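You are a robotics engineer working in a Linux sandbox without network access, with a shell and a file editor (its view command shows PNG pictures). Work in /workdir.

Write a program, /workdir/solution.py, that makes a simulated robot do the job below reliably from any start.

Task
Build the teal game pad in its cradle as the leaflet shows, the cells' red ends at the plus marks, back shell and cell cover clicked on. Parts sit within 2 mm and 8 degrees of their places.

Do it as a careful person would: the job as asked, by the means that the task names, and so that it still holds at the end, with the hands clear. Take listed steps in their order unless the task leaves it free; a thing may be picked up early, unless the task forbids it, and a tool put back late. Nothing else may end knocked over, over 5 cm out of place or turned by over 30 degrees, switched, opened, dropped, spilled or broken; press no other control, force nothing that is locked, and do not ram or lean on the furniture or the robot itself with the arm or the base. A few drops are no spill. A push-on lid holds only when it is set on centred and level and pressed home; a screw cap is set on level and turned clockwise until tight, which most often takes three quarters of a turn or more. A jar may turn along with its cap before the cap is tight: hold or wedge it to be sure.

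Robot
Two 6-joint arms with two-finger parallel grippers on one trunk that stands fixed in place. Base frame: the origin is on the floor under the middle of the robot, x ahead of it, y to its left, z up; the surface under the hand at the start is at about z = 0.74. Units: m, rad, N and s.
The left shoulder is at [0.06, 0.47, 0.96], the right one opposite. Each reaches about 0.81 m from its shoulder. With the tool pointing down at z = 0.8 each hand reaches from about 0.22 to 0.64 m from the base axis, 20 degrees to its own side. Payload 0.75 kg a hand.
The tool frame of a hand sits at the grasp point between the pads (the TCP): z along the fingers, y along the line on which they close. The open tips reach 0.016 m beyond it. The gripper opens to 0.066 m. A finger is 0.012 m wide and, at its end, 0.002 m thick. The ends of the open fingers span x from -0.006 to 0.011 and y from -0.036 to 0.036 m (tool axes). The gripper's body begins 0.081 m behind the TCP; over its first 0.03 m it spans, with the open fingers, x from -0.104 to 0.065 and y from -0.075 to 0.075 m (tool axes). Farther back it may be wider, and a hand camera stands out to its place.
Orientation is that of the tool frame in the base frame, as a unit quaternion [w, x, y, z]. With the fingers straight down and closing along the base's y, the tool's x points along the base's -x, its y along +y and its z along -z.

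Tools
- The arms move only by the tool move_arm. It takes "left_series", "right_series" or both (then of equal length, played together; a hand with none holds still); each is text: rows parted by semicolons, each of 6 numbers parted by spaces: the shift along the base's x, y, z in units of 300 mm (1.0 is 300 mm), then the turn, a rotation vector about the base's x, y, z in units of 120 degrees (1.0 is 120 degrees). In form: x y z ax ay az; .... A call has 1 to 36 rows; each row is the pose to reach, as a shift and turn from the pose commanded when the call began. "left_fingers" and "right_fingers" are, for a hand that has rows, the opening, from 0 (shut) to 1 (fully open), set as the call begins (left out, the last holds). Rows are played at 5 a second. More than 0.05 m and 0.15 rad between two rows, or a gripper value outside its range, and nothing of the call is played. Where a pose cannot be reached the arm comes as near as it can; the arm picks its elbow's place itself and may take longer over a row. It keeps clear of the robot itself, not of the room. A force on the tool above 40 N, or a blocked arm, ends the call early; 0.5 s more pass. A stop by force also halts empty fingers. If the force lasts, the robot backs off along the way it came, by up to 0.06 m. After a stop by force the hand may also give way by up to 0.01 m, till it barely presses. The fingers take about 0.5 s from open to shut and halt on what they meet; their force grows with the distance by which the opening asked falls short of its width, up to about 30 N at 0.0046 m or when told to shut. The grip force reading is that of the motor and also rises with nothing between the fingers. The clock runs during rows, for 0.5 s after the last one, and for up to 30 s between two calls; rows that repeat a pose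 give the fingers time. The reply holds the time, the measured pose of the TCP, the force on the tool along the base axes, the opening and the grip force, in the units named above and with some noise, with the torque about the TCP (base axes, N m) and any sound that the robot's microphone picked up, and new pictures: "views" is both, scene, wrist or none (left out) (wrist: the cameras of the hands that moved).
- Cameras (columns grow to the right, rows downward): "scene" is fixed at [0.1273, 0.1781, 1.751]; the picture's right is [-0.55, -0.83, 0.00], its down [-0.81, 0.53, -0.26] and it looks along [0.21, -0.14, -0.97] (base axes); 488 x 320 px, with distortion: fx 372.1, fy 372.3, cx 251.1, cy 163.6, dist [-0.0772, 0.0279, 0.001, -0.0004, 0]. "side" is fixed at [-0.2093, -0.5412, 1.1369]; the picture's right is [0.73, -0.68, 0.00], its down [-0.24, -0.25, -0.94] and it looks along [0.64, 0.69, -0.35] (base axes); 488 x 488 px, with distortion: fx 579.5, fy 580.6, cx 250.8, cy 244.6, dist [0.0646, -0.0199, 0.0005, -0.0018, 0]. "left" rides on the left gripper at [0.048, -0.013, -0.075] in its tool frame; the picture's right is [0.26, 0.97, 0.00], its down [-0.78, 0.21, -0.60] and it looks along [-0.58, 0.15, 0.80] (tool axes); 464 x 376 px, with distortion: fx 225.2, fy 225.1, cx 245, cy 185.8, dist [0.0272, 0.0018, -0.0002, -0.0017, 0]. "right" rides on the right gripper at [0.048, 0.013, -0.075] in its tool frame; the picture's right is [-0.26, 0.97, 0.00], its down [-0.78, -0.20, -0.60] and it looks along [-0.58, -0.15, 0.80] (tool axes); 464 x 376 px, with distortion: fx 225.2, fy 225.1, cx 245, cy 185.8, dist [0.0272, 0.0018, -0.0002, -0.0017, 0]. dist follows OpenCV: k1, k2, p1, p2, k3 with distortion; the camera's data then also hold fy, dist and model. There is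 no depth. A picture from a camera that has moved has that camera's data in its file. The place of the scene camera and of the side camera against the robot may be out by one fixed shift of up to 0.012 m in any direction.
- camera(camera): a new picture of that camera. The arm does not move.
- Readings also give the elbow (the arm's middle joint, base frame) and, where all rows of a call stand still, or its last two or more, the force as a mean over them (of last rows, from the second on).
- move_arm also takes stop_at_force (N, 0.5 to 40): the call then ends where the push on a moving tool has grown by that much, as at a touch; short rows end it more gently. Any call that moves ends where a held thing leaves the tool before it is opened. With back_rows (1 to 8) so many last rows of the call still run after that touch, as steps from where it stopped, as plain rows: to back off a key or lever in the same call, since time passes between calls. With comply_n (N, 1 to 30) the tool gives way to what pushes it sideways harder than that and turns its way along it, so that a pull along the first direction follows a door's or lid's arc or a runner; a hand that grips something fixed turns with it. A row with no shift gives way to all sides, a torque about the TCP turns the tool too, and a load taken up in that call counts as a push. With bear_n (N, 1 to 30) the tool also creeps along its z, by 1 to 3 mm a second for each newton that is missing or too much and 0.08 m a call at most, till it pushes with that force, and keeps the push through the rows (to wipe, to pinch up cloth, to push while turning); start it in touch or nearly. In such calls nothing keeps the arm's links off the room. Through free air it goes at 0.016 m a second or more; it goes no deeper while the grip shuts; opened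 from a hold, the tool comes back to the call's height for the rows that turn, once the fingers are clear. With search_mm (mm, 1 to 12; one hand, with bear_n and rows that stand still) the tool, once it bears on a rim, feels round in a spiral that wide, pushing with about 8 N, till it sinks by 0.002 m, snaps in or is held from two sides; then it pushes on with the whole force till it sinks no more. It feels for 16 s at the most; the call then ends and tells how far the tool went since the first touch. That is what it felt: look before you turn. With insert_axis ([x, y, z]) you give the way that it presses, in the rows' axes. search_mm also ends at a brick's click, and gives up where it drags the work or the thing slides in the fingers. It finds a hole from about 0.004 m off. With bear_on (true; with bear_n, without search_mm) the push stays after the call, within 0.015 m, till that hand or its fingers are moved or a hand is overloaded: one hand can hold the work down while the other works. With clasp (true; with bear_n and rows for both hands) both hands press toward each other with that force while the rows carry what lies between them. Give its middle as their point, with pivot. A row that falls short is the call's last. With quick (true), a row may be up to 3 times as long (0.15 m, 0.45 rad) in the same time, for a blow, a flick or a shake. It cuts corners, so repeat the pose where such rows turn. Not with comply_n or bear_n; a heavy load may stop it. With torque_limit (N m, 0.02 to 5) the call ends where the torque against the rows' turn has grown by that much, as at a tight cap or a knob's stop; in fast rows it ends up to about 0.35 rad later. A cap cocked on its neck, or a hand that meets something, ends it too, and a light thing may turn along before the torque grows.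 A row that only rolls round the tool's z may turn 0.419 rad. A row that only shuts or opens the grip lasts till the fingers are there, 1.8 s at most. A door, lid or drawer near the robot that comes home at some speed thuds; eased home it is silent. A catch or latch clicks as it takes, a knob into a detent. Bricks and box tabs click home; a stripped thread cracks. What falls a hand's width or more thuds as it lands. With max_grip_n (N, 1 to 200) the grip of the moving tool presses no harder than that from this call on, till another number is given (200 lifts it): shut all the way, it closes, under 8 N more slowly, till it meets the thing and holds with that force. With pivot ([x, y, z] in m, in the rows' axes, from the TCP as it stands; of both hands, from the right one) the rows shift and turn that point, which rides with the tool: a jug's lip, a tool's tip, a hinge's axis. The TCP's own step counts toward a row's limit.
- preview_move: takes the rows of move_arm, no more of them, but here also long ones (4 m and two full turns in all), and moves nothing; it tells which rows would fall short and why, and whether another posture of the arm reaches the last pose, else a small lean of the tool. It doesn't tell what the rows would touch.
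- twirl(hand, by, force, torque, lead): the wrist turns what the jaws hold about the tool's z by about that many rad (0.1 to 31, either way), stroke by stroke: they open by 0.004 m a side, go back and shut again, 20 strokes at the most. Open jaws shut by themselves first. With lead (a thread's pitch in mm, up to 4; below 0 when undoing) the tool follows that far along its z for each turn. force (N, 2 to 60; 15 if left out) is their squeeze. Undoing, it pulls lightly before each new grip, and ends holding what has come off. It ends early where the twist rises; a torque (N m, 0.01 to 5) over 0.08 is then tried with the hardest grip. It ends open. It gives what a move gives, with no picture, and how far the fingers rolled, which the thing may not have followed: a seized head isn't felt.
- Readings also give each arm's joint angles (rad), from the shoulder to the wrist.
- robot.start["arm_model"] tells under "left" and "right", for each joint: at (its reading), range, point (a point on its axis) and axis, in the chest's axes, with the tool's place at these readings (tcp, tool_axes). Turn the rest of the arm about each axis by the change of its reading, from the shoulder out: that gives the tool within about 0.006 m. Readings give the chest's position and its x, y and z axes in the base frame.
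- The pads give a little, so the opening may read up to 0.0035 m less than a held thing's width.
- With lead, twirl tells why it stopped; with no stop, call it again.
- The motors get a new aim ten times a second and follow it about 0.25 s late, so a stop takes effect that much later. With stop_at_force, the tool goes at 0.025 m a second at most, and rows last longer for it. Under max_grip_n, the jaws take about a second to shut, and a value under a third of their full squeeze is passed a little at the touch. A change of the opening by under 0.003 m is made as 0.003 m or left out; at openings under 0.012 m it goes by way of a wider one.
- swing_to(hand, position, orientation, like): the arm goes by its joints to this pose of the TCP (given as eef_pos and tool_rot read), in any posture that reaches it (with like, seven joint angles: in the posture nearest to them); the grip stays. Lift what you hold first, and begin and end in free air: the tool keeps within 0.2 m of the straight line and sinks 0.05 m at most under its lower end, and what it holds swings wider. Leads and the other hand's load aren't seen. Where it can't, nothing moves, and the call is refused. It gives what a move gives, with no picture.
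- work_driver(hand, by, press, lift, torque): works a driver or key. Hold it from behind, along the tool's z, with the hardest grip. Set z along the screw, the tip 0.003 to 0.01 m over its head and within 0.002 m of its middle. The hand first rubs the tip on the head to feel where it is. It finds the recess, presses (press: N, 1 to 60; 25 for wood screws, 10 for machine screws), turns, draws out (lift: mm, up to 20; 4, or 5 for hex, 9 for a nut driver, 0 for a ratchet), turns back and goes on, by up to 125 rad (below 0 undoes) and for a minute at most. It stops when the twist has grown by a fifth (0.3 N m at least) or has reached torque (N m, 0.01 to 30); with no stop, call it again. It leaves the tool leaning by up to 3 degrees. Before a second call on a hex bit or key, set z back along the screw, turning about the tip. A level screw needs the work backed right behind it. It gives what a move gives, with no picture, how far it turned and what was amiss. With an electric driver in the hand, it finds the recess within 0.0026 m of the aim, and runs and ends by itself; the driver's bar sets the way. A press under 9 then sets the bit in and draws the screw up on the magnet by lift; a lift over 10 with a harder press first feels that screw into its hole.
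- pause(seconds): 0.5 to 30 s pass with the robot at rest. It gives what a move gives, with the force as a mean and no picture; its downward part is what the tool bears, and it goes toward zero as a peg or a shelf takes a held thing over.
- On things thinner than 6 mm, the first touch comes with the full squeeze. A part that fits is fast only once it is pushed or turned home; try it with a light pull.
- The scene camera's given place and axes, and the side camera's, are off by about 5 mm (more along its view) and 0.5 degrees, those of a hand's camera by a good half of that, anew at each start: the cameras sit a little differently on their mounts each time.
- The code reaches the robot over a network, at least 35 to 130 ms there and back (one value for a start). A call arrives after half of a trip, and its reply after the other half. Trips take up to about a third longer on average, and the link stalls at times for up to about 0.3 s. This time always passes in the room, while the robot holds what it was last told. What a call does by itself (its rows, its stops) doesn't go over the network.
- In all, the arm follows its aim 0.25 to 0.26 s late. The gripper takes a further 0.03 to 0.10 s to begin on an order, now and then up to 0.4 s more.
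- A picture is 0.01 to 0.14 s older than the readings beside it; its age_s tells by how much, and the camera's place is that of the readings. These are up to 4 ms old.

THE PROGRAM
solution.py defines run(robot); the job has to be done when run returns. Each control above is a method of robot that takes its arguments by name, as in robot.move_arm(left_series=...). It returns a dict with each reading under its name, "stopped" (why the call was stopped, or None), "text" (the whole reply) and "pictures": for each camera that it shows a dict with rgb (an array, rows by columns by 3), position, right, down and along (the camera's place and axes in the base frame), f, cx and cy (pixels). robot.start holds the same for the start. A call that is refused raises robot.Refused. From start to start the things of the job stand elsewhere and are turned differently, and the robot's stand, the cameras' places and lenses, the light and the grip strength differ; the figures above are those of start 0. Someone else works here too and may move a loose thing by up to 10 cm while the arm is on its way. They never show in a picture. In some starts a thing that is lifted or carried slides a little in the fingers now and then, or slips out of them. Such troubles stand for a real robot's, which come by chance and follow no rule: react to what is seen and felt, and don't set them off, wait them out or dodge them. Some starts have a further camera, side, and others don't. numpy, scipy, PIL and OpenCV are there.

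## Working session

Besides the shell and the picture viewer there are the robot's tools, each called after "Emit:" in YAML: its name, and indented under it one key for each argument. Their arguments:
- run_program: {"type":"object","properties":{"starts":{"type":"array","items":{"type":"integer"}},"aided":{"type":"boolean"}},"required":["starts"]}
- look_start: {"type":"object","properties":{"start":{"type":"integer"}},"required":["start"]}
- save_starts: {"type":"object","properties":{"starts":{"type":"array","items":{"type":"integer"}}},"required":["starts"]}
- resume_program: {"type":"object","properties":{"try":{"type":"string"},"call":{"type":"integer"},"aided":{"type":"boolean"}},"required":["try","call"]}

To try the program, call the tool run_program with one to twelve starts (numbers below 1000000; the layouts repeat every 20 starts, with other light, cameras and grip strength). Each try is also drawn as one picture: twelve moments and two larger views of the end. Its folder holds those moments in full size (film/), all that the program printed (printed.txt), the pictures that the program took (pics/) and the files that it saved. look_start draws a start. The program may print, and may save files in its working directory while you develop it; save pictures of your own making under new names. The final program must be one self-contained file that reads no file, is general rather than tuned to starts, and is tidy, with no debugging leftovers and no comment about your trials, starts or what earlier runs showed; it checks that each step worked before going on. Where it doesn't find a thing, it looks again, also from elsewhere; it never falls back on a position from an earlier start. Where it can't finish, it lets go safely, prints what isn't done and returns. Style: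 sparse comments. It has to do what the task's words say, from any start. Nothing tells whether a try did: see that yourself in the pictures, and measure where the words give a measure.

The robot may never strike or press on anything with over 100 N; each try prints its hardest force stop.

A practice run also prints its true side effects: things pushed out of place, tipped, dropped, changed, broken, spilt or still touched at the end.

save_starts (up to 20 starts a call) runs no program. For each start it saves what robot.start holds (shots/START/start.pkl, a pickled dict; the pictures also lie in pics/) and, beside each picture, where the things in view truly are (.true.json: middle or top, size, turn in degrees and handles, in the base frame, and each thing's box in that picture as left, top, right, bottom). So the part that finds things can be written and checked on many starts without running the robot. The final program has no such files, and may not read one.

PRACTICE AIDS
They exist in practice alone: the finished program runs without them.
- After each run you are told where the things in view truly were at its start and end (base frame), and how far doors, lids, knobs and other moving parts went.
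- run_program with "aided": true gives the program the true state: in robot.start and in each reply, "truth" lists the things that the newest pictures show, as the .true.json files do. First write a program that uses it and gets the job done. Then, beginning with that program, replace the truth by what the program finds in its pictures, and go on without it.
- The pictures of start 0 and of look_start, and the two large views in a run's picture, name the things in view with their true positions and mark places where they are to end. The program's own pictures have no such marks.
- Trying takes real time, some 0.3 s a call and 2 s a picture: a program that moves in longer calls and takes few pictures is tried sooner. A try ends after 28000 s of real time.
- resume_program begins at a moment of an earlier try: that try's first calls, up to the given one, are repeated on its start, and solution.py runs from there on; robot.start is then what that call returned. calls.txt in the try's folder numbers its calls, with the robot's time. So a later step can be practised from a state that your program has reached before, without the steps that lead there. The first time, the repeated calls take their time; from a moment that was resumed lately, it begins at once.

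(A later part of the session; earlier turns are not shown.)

View /workdir/tmp/a.png

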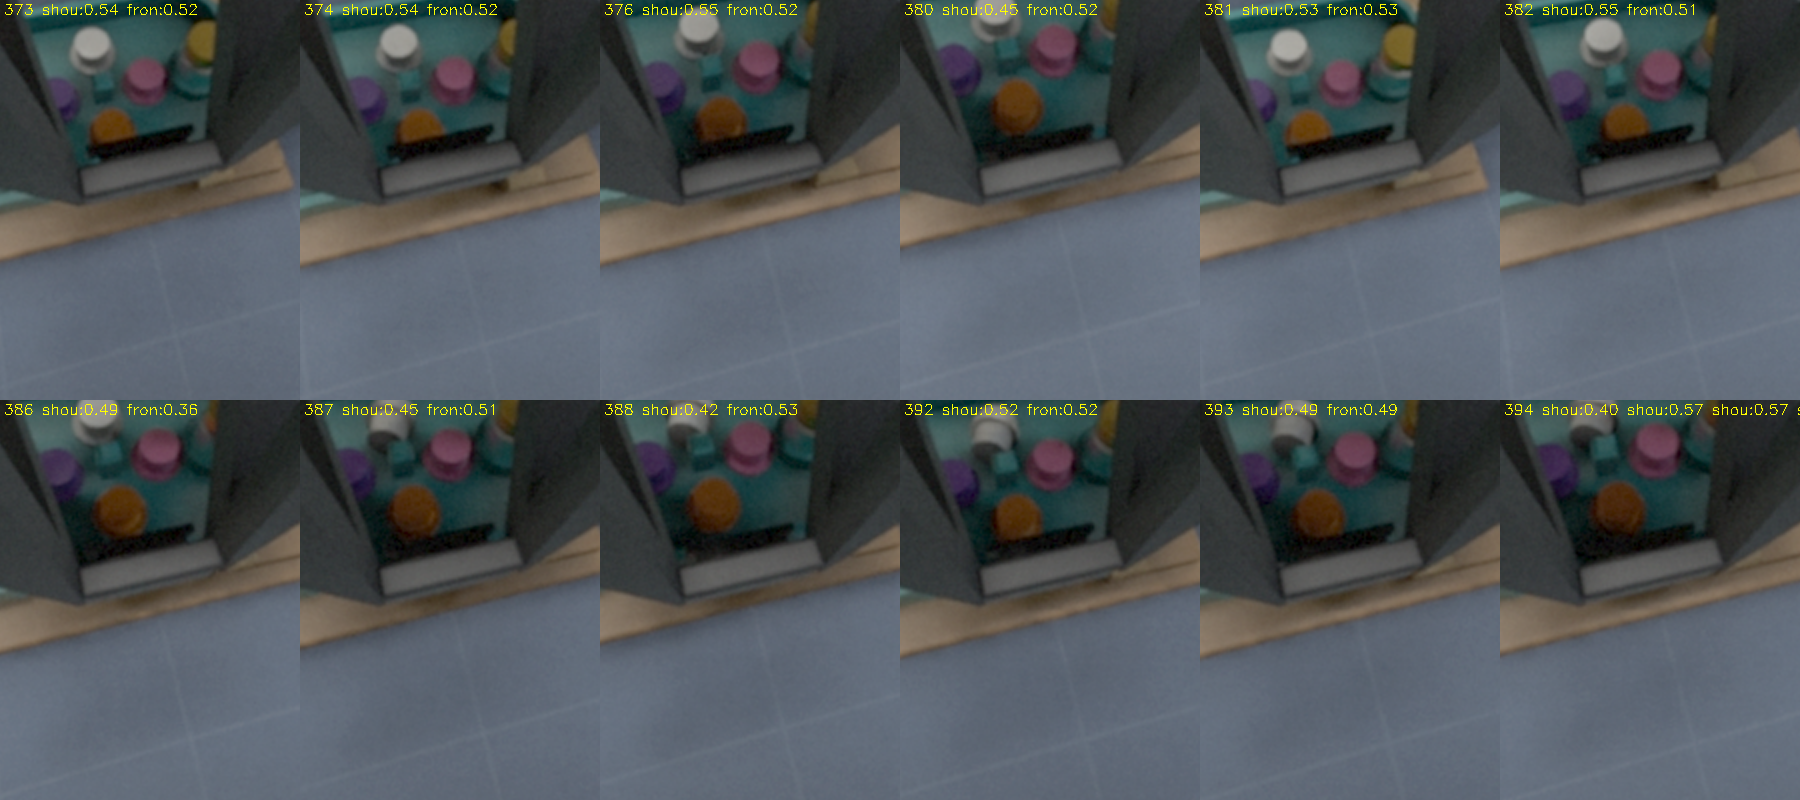

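```bash
cd /workdir && wc -l src/*.py dev/rec.py
```

```text
   226 src/a_geometry.py
   230 src/b_arm.py
   215 src/c_vision.py
    87 src/d_fingers.py
   172 src/e_parts.py
    46 src/f_calibration.py
   149 src/g_planning.py
   270 src/h_search.py
   506 src/i_job.py
    61 dev/rec.py
  1962 total
```

```bash
cd /workdir && cat src/i_job.py
```

```text
# ---------------------------------------------------------------- the job

SHELL_FLOOR = TABLE + 14.6
EMPTY = 0.8
OVERVIEW = ((270, 330, -15), (420, 330, -10), (540, 330, 5), (520, 130, 10), (420, 90, -10), (270, 90, -15))
SHELL_VIEWS = ((50, 10, 0, 210), (165, 10, 15, 180), (100, 0, -20, 160), (-20, -15, -15, 160), (-85, 0, 20, 170), (-160, 20, 0, 160))
CHECK_VIEWS = ((180, 27), (0, 38), (90, 36), (-90, 36))
SURVEY = ((150, 270), (0, 270), (-150, 270), (-150, 130), (-150, 0), (150, 130), (150, 0),
          (170, -140), (170, -280), (110, -390), (0, -270), (-20, -400), (-150, -400), (-150, -270), (-150, -140), (0, -140))


def slanted(azimuth, slant):
    return spin(Z * np.radians(azimuth)) @ spin(-Y * np.radians(slant)) @ -Z


def landmark(find):
    kind, T = find.thing.kind, settled(find.thing)
    return T, looseness(kind, T, 30, 0.5, 0.2, 10), [seen for seen in find.sightings if seen.support > 0.45]


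def repose(views):
    for view in views:
        view.pose = view.arm.tool_at(view.q) @ view.arm.mount


class Job:
    def __init__(self, robot):
        self.robot = robot
        self.arms = [Arm(robot, side) for side in ('left', 'right')]
        self.busy = self.front = self.mat = self.bare = self.grasp = self.width = None
        self.things, self.last_seen = [], {}

    # ------------------------------------------------------------ looking

    def use(self, arm):
        if self.busy not in (None, arm):
            self.busy.travel(self.busy.home)
        self.busy = arm

    def view_from(self, arm, T):
        self.use(arm)
        arm.travel(T, look=True, opening=FULL_GAP)
        return arm.picture

    def view_of(self, target, distance=160, ray=slanted(0, 12)):
        options = [(*viewpoint(arm, target, distance, ray), arm) for arm in self.arms]
        _, T, arm = min(options, key=lambda option: option[0] + 0.7 * (option[2] is not self.busy))
        return self.view_from(arm, T)

    def survey(self):
        """Calibrates the arms and cameras on the front shell and on the parts that it finds."""
        for arm in self.arms:
            arm.swing(arm.joints_for(arm.home))
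        views = []
        for arm in self.arms[::-1]:
            own = [self.view_from(arm, aimed((x, -arm.sign * y, 925), 0, lean)) for x, y, lean in OVERVIEW]
            arm.mount = measure_mount(own, arm.nominal_mount)
            for view in own:
                mask_fingers(view, arm.mount, view.gap)
            views += own
        repose(views)
        self.set_mat(views)
        shell = self.find_shell(views)
        for x, y in SURVEY:
            views.append(self.view_of(np.r_[self.mat + (x, y), TABLE], 190))
        balance(views, self.mat)
        self.things = [self.front, Thing(CRADLE, self.front.pose, local=np.eye(4))]
        marks = find_parts(views, self.mat, self.things, [[SQUARE, CELL, CROSS, MOTOR, KEYS['pink'], KEYS['purple']]])
        self.move_shell(calibrate(self.arms, [shell] + [landmark(find) for find in marks if find.score > 0.45])[0])
        trace('calib2', self.front.pose[:3, 3], heading(self.front.pose), [a.errors * 1000 for a in self.arms])  # dev
        repose(views)
        self.set_mat(views)
        groups = [[BACK], [BOARD, SQUARE, COVER], [NARROW, CELL, CROSS], [SHOULDER, MOTOR, MENU, *KEYS.values()]]
        for find in find_parts(views, self.mat, self.things, groups):
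            find.thing.sure = find.score > 0.46
            self.things.append(find.thing)
        dump(what='survey', mat=self.mat, front=self.front.pose, things=[(t.kind.name, t.pose) for t in self.things], arms=[(a.mount, a.errors) for a in self.arms])  # dev

    def set_mat(self, views):
        balance(views, self.arms[0].mat)
        self.mat, self.bare = find_mat(views)
        for arm in self.arms:
            arm.mat = self.mat

    def find_shell(self, views):
        """Looks at the front shell from all round with both hands and returns it as a landmark."""
        area = np.linalg.norm(BENCH - self.mat, axis=2) < 65
        spots = likely_spots(views, FRONT, [lifted(np.eye(4), SHELL_FLOOR - TABLE)], area, 1)
        if not spots:
            raise Setback('the front shell is not on the mat')
        T = expected = turned(Z, -90, spots[0][0][:3, 3])
        trace('mat', self.mat, 'shell', T[:3, 3])  # dev
        prior, seen = doubt(30, 0.5, 0.1, 5), []
        for arm in self.arms:
            outward = np.degrees(np.arctan2(*(T[:3, 3] - arm.shoulder)[1::-1]))
            for roll, lean, side, distance in SHELL_VIEWS * 2:
                count = sum(s.picture.arm is arm for s in seen)
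                if count == len(SHELL_VIEWS):
                    break
                ray = spin(Z * np.radians(outward)) @ spin(X * np.radians(side)) @ slanted(0, lean + 15)
                view = self.view_from(arm, viewpoint(arm, T[:3, 3], distance, ray, outward + roll)[1])
                views.append(view)
                guesses = [lifted(T, rise) @ turned(Z, yaw) for yaw in ((-9, -6, -3, 0, 3, 6, 9) if count < 3 else (0,))
                           for rise in ((-10, 0, 10) if count < 1 else (0,))]
                start = max((sweep(view, FRONT.shape, U, 40 if count < 2 else 12) for U in guesses), key=lambda item: item[0])[1]
                sighting = fit(view, FRONT.shape, start, doubt(30, 30, 10, 10), (6, 4, 3, 2, 1.5, 1, 0.8, 0.8))
                trace('shell', arm.side, sighting.support, sighting.count)  # dev
                if sighting.support > 0.45 and sighting.count > 150:
                    seen.append(sighting)
                    T, = calibrate(self.arms, [(expected, prior, seen)])
            if count < 3:
                raise Setback('the front shell cannot be made out')
        repose(views)
        self.front = Thing(FRONT, T, local=np.eye(4))
        trace('calib', T[:3, 3], heading(T), [a.errors * 1000 for a in self.arms])  # dev
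        return expected, prior, seen

    def move_shell(self, T):
        for thing in self.things:
            if thing.local is not None:
                thing.pose = T @ thing.local

    def sight(self, picture, thing, prior, radius=0.0, mean=None):
        others = screens(self.things, thing)
        start = sweep(picture, thing.kind.shape, thing.pose, radius, others)[1] if radius else thing.pose
        seen = fit(picture, thing.kind.shape, start, prior, (3, 2, 1.5, 1, 0.8, 0.8), others, thing.pose if mean is None else mean)
        shown(seen, thing)  # dev
        return seen

    def watch_base(self, arm, kind, radius=0.0):
        base = next(thing for thing in self.things if thing.kind is kind and thing.local is not None)
        seen = self.sight(arm.picture, base, doubt(3, 2, 0.3, 1) if radius else doubt(0.7, 0.5, 0.2, 0.3), radius, levelled(base.pose))
        trace('   base', seen.support, seen.count, difference(seen.pose, base.pose) * [1, 1, 1, 57, 57, 57])  # dev
        if seen.support > 0.35 and seen.count > 50:
            self.move_shell(seen.pose @ inverse(base.local))

    def watch_load(self, arm, loose=0.5):
        """Finds how the load sits between the fingers; tells whether that is still about as it was taken."""
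        thing, axes, expected = arm.load, both(arm.tool[:3, :3]), arm.tool @ arm.hold
        if arm.gap < EMPTY:
            raise Setback(f'the {thing.kind.name} left the fingers')

        def sight(turn, slack, radius):
            thing.pose = arm.tool @ turned(Y, turn, TIP) @ pose(-TIP) @ arm.hold
            prior = axes @ np.diag(np.r_[slack, 0.5, slack, np.radians([0.6, 2 * slack, 0.6])] ** -2.0) @ axes.T
            ray = np.r_[unit(thing.middle - arm.picture.pose[:3, 3]), 0, 0, 0]
            prior += looseness(thing.kind, thing.pose, 99, 99, 99, 99) + 40 * (not radius) * np.outer(ray, ray)
            return self.sight(arm.picture, thing, prior, radius)

        seen = sight(0, loose, 0)
        if seen.support < 0.42:
            wide = max((sight(turn, 4, 13) for turn in (0, -14, 14, -28, 28)), key=lambda seen: seen.support)
            seen = wide if wide.support > max(seen.support + 0.13, 0.38) else seen
        trace('   held', seen.support, seen.count, axes.T @ difference(seen.pose, expected) * [1, 1, 1, 57, 57, 57])  # dev
        thing.pose = seen.pose if seen.support > thing.kind.clarity else expected
        arm.hold = inverse(arm.tool) @ thing.pose
        slide = np.linalg.norm(difference(inverse(arm.hold) @ pose(TIP), self.grasp @ pose(TIP)).reshape(2, 3), axis=1)
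        return seen.support > 0.24 and arm.holds(self.width) and (slide < (3.2, 0.15)).all()

    def read_turn(self, thing):
        """The cross key shows its turn only by the square post on its back."""
        moment = 0
        for azimuth in (0, 120, 240):
            view = self.view_of(thing.middle, 125, slanted(azimuth, 13))
            seen = self.sight(view, thing, looseness(CROSS, thing.pose, 8, 0.5, 0.5, 1), 10)
            if seen.support > CROSS.clarity:
                thing.pose = seen.pose
                moment += squareness(view, seen.pose @ pose(17.5 * Z))
        trace('   turn', np.degrees(np.angle(moment)) / 4, abs(moment))  # dev
        thing.pose = thing.pose @ turned(Z, np.degrees(np.angle(moment)) / 4)

    def forget(self, thing):
        self.things.remove(thing)
        self.last_seen[thing.kind] = thing.middle

    def seek(self, kind):
        """Looks for a part close to where it was last, then round about, then over the whole bench."""
        last, turn = self.last_seen.pop(kind, None), CHANCE.uniform(0, 360)
        near = np.r_[self.mat if last is None else last[:2], TABLE]
        rounds = [(60, [(near, 150, slanted(turn + azimuth, 22)) for azimuth in (0, 120, 240)]),
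                  (170, [(near + spin(Z * np.radians(turn + 60 * k)) @ X * 85, 170, slanted(turn, 12)) for k in range(6)]),
                  (999, [(np.r_[self.mat + at + CHANCE.uniform(-30, 30, 2), TABLE], 180, slanted(turn, 12)) for at in SURVEY])]
        rivals, views = (MENU, KEYS['white']) if kind in (MENU, KEYS['white']) else (kind,), []
        for radius, looks in rounds[2 * (last is None):]:
            views += [self.view_of(np.maximum(target, (TRUNK + 30, -999, 0)), *look) for target, *look in looks]
            balance(views, self.mat)
            area = search_area(self.mat, [thing for thing in self.things if thing.local is None])
            area *= np.linalg.norm(BENCH - near[:2], axis=2) < radius
            finds = [find for rival in rivals for anyhow in (False, True) for find in search(views, rival, self.things, area, anyhow)]
            finds = [find for find in assign(finds, self.things, needed) if find.thing.kind is kind]
            trace('seek', kind.name, radius, *[f'{f.score:.2f}@{f.thing.middle.round()} up{f.thing.pose[2, 2]:.2f}' for f in finds[:3]])  # dev
            if finds and finds[0].score > {60: 0.42, 170: 0.45, 999: 0.3}[radius]:
                finds[0].thing.sure = radius < 999 or finds[0].score > 0.5
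                self.things.append(finds[0].thing)
                return finds[0].thing
        raise Setback(f'no {kind.name} is to be seen')

    def free_spots(self, thing):
        """Spots of bare mat with room for the thing and the fingers, each nearest to a handy place."""
        taken = cv2.blur(self.bare, (5, 5)) < 0.35
        taken |= (abs(BENCH - self.mat) > MAT / 2).any(2)
        for other in self.things:
            if other is not thing:
                taken[bench_cells(carry(other.pose, other.kind.shape.skin[0]))] = True
        room = PITCH * cv2.distanceTransform((~taken).astype(np.uint8), cv2.DIST_L2, 5)
        spots = BENCH[room >= min(thing.kind.shape.radius + 18, 0.9 * room.max())]
        return [spots[np.linalg.norm(spots - handy, axis=1).argmin()] for handy in ((310, 0), (350, 150), (350, -150), (450, 260), (450, -260))]

    # ------------------------------------------------------------ handling

    def room(self, thing, tool, width):
        """The opening for which the fingers have room beside the thing."""
        return width + Relief([other for other in self.things if other is not thing], thing.middle).stroke(tool, width)

    def pick(self, plan):
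        arm, thing, kind = plan.arm, plan.thing, plan.thing.kind
        self.use(arm)
        known = thing.pose = plan.pick @ inverse(plan.grasp)
        thing.local = None
        prior = looseness(kind, known, 8, *((2, 3) if kind is BOARD else (0.5, 0.5)), 8)
        top = carry(known, kind.shape.corners)[:, 2].max() - carry(plan.pick, TIP)[2]

        def look(radius):
            seen = self.sight(arm.picture, thing, prior, radius, known)
            trace('   see', seen.support, seen.count, difference(seen.pose, thing.pose) * [1, 1, 1, 57, 57, 57])  # dev
            if seen.support > kind.clarity and seen.count > 25:
                thing.pose = seen.pose
            elif radius > 2:
                self.forget(thing)
                raise Setback(f'the {kind.name} is not where it was')
            return both(arm.tool[:3, :3]).T @ difference(thing.pose @ plan.grasp, arm.tool)

        opening = self.room(thing, plan.pick, plan.width)
        arm.travel(lifted(plan.pick, top + 28), look=True, opening=opening + 3, max_grip_n=kind.squeeze)
        look(10)
        if (np.linalg.norm(difference(thing.pose, known).reshape(2, 3), axis=1) > (7, 0.17)).any():
            return False
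        for attempt in range(4):
            if attempt:
                arm.go(lifted(arm.tool, top + 14), 3, look=True)
                look(2)
            for height in (top + 8, top + 2.5, 0):
                arm.go(lifted(thing.pose @ plan.grasp, height), 4 if height > top + 5 else 1.5, free=height > 0, look=True, opening=opening)
                miss = look(2 * (height > top + 5))
            if (abs(miss[:3]) < np.array([1.2 + kind.shape.radius / 40, 2, 1.1]) * (1 + attempt / 4)).all():
                break
            trace('   miss', miss)  # dev
        arm.stay(6, opening=0)
        trace('   gap', arm.gap, plan.width, arm.reply[arm.side + '_grasp_force'], 'miss', miss * [1, 1, 1, 57, 57, 57])  # dev
        if not arm.holds(plan.width) or abs(miss[2]) > 3:
            self.forget(thing)
            self.let_go(arm, max(arm.gap + 6, opening))
            raise Setback(f'the grip on the {kind.name} failed')
        arm.load, arm.hold = thing, nudged(inverse(plan.grasp), miss * (1, 0, 1, 0, 1, 0))
        self.grasp, self.width = plan.grasp, plan.width
        arm.go(lifted(arm.tool, 20), 6, look=True)
        self.watch_load(arm, 1)
        return True

    def let_go(self, arm, opening):
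        arm.go(lifted(arm.tool, 0.8), 0.5, free=False)
        arm.stay(4, opening=opening)
        arm.load = None
        arm.go(lifted(arm.tool, 30), 5, free=False, look=True)

    def put_down(self, arm, goal):
        thing = arm.load
        arm.travel(lifted(goal @ inverse(arm.hold), 12), look=True)
        self.watch_load(arm)
        arm.go(lifted(goal @ inverse(arm.hold), -0.7), 2.5, free=False)
        thing.pose = shifted(goal, (arm.tool @ arm.hold - goal)[:3, 3] * (1, 1, 0))
        self.let_go(arm, self.room(thing, arm.tool, max(self.width, arm.gap)))

    def set_aside(self, arm):
        goals = np.array([turned(Z, yaw, (*spot, TABLE)) @ arm.load.kind.rests[0] @ S for spot in self.free_spots(arm.load)
                          for yaw in range(0, 360, 15) for S in arm.load.kind.symmetries[:1 + 23 * (arm.load.kind is CELL)]])
        tools = goals @ inverse(arm.hold)
        self.put_down(arm, goals[(strain(arm, tools) + strain(arm, lifted(tools, 65)) + 10 * tools[:, 2, 2]).argmin()])

    def insert(self, arm, step, seat):
        """Steers the load into its seat by eye; where it lands on a rim, it is wiggled under a light push."""
        thing = arm.load
        outward = unit((carry(self.front.pose, seat[:3, 3]) - arm.shoulder) * (1, 1, 0))
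        across = np.cross(Z, outward)

        def tool(height, shift=0, turn=0.0):
            return nudged(self.front.pose @ seat, np.r_[Z * height + shift, Z * turn]) @ inverse(arm.hold)

        def look(radius=0.0, why=''):
            if not self.watch_load(arm) and radius:
                raise Setback(f'the {thing.kind.name} slid in the fingers')
            self.watch_base(arm, step.base, radius)
            error = difference(thing.pose, self.front.pose @ seat)
            trace('  ERR' if not why else ' ' + why, thing.kind.name, np.r_[error[:3] @ np.c_[outward, across, Z], error[3:] * 57], arm.force @ np.c_[outward, across, Z])  # dev
            return error[2]

        def wiggle(height, count):
            phase = np.arange(1, 32) / 31
            swell = np.sin(np.pi * phase) ** 0.6
            twist = 0.07 * count if thing.kind is CROSS else min(0.05, 0.7 / thing.kind.shape.radius) * (thing.kind.turns != ROUND)
            sways = (np.outer((-1) ** count * (0.7 + 0.4 * count) * np.sin(2 * np.pi * phase), outward)
                     + np.outer((4 + count) * swell * np.sin(10 * np.pi * phase), across))
            turns = twist * swell * np.sin(7 * np.pi * phase)
            tools = [tool(height - at, *sway) for at, *sway in zip(phase, sways, turns)] + [tool(height - drop) for drop in (1.5, 2, 2.5)]
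            arm.follow(list(arm.joints_for(np.array(tools))), free=False, look=True)

        def sink():
            height, stalls, entered = step.stroke + 1.5, 0, step.stroke - 0.9 if step.fit == 'tight' else 0.45 * step.stroke
            for _ in range(8):
                aim = height - 4 if height > step.slack + 4.5 else step.slack - 1
                if stalls:
                    wiggle(max(height - 2.7, step.slack - 1), stalls)
                else:
                    arm.go(tool(aim, -0.3 * outward), 1, rest=2, free=False, look=True)
                before, height = height, look(0, 'WIGGLE' if stalls else 'LAND')
                stalls = 0 if height < (before - 1.2 if stalls else aim + 1.4) else stalls + 1
                enough = entered if stalls or step.fit == 'tight' else step.slack + 1.2
                if height < enough or stalls > (0 if step.fit == 'snap' else 2):
                    break
            if step.fit == 'tight' and height < step.stroke + 0.8:
                for newtons in (19, 27, 35):
                    arm.go(tool(-1), 1, free=False)
                    arm.push(newtons, look=True)
                    height = look(0, 'PUSH')
                    if not 1.2 < height < entered:
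                        break
            return step.fit == 'snap' or height < max(entered, 0.6 * step.stroke)

        if thing.kind is BACK:
            arm.travel(tool(30, -50 * X), look=True)
            look(5)
        arm.travel(tool(step.stroke + 22), look=True)
        look(0 if thing.kind is BACK else 5)
        for attempt in range(4):
            if attempt:
                arm.go(tool(step.stroke + 13), 3, look=True)
                look(3)
            for height in (9, 5, 1.5):
                arm.go(tool(step.stroke + height, -0.3 * outward), 4 if height > 5 else 1.5, look=True)
                look()
            if sink():
                return
        raise Setback(f'the {thing.kind.name} does not go in')

    def press(self, thing, newtons, whim):
        """Presses straight down on the middle of a part with the fingertips."""
        kind, anyhow = thing.kind, range(0, 360, 15)
        top = np.r_[thing.middle[:2], carry(thing.pose, kind.shape.corners)[:, 2].max() + 2.5]
        yaws, opening = {BACK: ((90, 270), FULL_GAP), CELL: ((0, 180), 4), COVER: (anyhow, 28), SQUARE: (anyhow, 16),
                         NARROW: ((90, 270), 16), SHOULDER: ((90, 270), 4)}.get(kind, (anyhow, 3))
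        tools = np.array([aimed(top, heading(self.front.pose) + yaw, lean) @ turned(X, side) @ pose(-TIP)
                          for yaw in yaws for lean in range(-40, 41, 4) for side in ((-20, -10, 0, 10, 20) if opening < 5 else (0,))])
        costs = np.array([strain(arm, tools) + strain(arm, lifted(tools, 40)) + 30 * tools[:, 2, 2] + (arm is not self.busy) for arm in self.arms])
        which, k = np.unravel_index((costs + whim * CHANCE.random(costs.shape)).argmin(), costs.shape)
        arm, local = self.arms[which], inverse(self.front.pose) @ tools[k]
        dip = top[2] - carry(tools[k], on_fingers(finger_section(TIP[2]), opening))[..., 2].min()
        self.use(arm)
        arm.travel(lifted(tools[k], dip + 25), look=True, opening=opening)
        self.watch_base(arm, {CELL: BOARD, BACK: BACK, COVER: BACK}.get(kind, FRONT), 4)
        for height in (10, 4, -1.5):
            arm.go(lifted(self.front.pose @ local, height + dip * (kind is not CELL)), 1.5 + height / 4 * (height > 0), free=height > 0)
        trace(' PRESS', kind.name, arm.side, angle(tools[k][:3, 2], -Z), dip)  # dev
        with contextlib.suppress(Setback):
            arm.push(newtons)
        arm.travel(lifted(tools[k], dip + 30), look=True)

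    def inspect(self, thing, step, seat):
        """Measures a part against its base from several sides; tells how far it is off its seat, in units of what may pass."""
        kind, cameras = thing.kind, {}
        limits = np.r_[1.6, 1.6, 1.5, np.radians([11 if kind is SHOULDER else 6, 6, 6])]
        thing.pose, thing.local, thing.sure = self.front.pose @ seat, seat, False
        for count in range(len(CHECK_VIEWS) + 1):
            view = self.view_of(thing.middle, 125, slanted(*CHECK_VIEWS[count - 1])) if count else self.busy.picture
            self.watch_base(view.arm, step.base, 4)
            cameras[view] = inverse(self.front.pose) @ view.pose
            if count not in (2, 4):
                continue
            for view, camera in cameras.items():
                view.pose = self.front.pose @ camera
            balance(list(cameras), self.mat)
            find = max((examine(list(cameras), kind, lifted(thing.pose, rise * step.stroke), screens(self.things, thing), 3, 5)
                        for rise in (0, 0.5, 1)), key=lambda find: find.score)
            error = both(self.front.pose[:3, :3]).T @ difference(*(T @ pose(kind.shape.middle) for T in (find.thing.pose, thing.pose)))
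            trace(' CHECK', kind.name, find.score, error * [1, 1, 1, 57, 57, 57], [round(float(s.support), 2) for s in find.sightings])  # dev
            dump(what='check', kind=kind.name, error=error, score=find.score, cameras=list(cameras.values()))  # dev
            if find.score > 0.45 and (np.delete(abs(error / limits), [2] * (step.fit == 'snap')) < 0.75).all():
                break
        if find.score < 0.3:
            self.forget(thing)
            raise Setback(f'the {kind.name} is not in its seat')
        thing.pose, thing.local, thing.sure = find.thing.pose, inverse(self.front.pose) @ find.thing.pose, True
        return error / limits

    def secure(self, thing, step, seat, snaps):
        """Checks the part in its seat, and presses it home where it lies true but high, or has not clicked."""
        for attempt in itertools.count():
            if step.fit == 'snap' and self.snaps > snaps:
                break
            error = self.inspect(thing, step, seat)
            if (abs(error) < 1).all() and (step.fit != 'snap' or attempt == 3):
                break
            entered = 1.5 * error[2] < step.stroke + {'loose': -1, 'tight': 0, 'snap': 2.5}[step.fit]
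            if attempt == (1 if step.fit == 'loose' else 3) or thing.kind is BOARD or not entered or abs(np.delete(error, 2)).max() > 1.4:
                raise Setback(f'the {thing.kind.name} does not sit right')
            self.press(thing, 11 if step.fit == 'loose' else 35, 3 * attempt)
        thing.step, thing.local = step, seat
        self.move_shell(self.front.pose)

    @property
    def snaps(self):
        return sum(arm.snaps for arm in self.arms)

    def place(self, plan, step):
        arm, thing, snaps = plan.arm, plan.thing, self.snaps
        seat = lifted(inverse(self.front.pose) @ plan.put @ inverse(plan.grasp), -step.slack)
        self.insert(arm, step, seat)
        self.let_go(arm, self.room(thing, arm.tool, plan.width))
        self.secure(thing, step, seat, snaps)

    def advance(self, step, tries):
        """Takes a part one leg nearer to its seat."""
        loose = [thing for thing in self.things if thing.kind is step.kind and not thing.step]
        goal = self.front.pose @ step.seat
        if not loose or step.kind in self.last_seen:
            thing = self.seek(step.kind)
            seat = min(step.seat @ step.kind.symmetries, key=lambda seat: np.linalg.norm(difference(self.front.pose @ seat, thing.pose)[3:]))
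            if (abs(difference(self.front.pose @ seat, thing.pose)) < (3, 3, step.stroke + 3, 0.3, 0.3, 0.3)).all():
                self.secure(thing, step, seat, self.snaps)
            return
        loose = [thing for thing in loose if (abs(carry(inverse(self.front.pose), thing.middle)) < (95, 45, 99)).all()] or loose
        if step.kind is CROSS and loose[0].sure and loose[0].pose[2, 2] > 0.9:
            self.read_turn(loose[0])
        plan = min((plan_transfer(self.arms, self.things, thing, lifted(goal, step.slack), lambda: self.free_spots(thing), 3 + tries, 0.5 * tries)
                    for thing in loose), key=lambda plan: plan.cost + 3 * (not plan.thing.sure))
        trace('STEP', step.kind.name, plan.arm.side, plan.cost, 'seat' if plan.seats else 'relay', 'lean', angle(plan.pick[:3, 2], -Z), angle(plan.put[:3, 2], -Z), plan.thing.middle, 'width', plan.width, plan.thing.sure, 'at', carry(plan.grasp, TIP))  # dev
        if not plan.thing.sure:
            self.forget(plan.thing)
        elif not np.isfinite(plan.cost):
            self.forget(plan.thing)
            raise Setback(f'the {step.kind.name} cannot be reached')
        elif not self.pick(plan):
            return
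        elif plan.seats:
            self.place(plan, step)
        else:
            self.put_down(plan.arm, plan.put @ inverse(plan.grasp))

    def recover(self):
        """Leaves the working hand empty, with its load put down or noted as lost."""
        arm = self.busy
        arm.stay(6)
        if arm.gap > EMPTY:
            self.set_aside(arm)
        else:
            arm.load.pose = arm.tool @ arm.hold
            self.forget(arm.load)
            self.let_go(arm, self.width + 4)

    def open_steps(self):
        return [step for step in STEPS if not any(thing.step is step for thing in self.things)]

    def build(self):
        tries, setbacks = dict.fromkeys(STEPS, 0), dict.fromkeys(STEPS, 0)
        while self.open_steps() and tries[step := self.open_steps()[0]] < 15:
            checkpoint(self)  # dev
            try:
                if self.busy.load:
                    self.recover()
                self.advance(step, setbacks[step])
            except (Setback, self.robot.Refused) as setback:
                print(f'{step.kind.name}: {setback}')
                trace('SETBACK', setback)  # dev
                setbacks[step] += 1
                if setbacks[step] > 3: break  # dev
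            tries[step] += 1

    def finish(self):
        """Lets go and takes the hands clear."""
        for arm in sorted(self.arms, key=lambda arm: arm is not self.busy):
            for _ in range(3):
                with contextlib.suppress(Setback, self.robot.Refused):
                    if arm.load:
                        self.recover()
                    arm.travel(arm.home)
                    break


def run(robot):
    robot = Recorder(robot)  # dev
    job = Job(robot)
    if restore(job): job.survey = lambda: 0  # dev
    skip_steps()  # dev
    for _ in range(3):
        try:
            job.survey()
        except (Setback, robot.Refused) as setback:
            print(f'survey: {setback}')
        else:
            job.build()
            break
    job.finish()
    left = [step.kind.name for step in job.open_steps()]
    print('Not done: ' + ', '.join(left) if left else 'The game pad is built.')
    print('real', round(time.time() - _T0), 'cpu', round(time.process_time()), 'sim', job.busy.reply['clock'])  # dev
```

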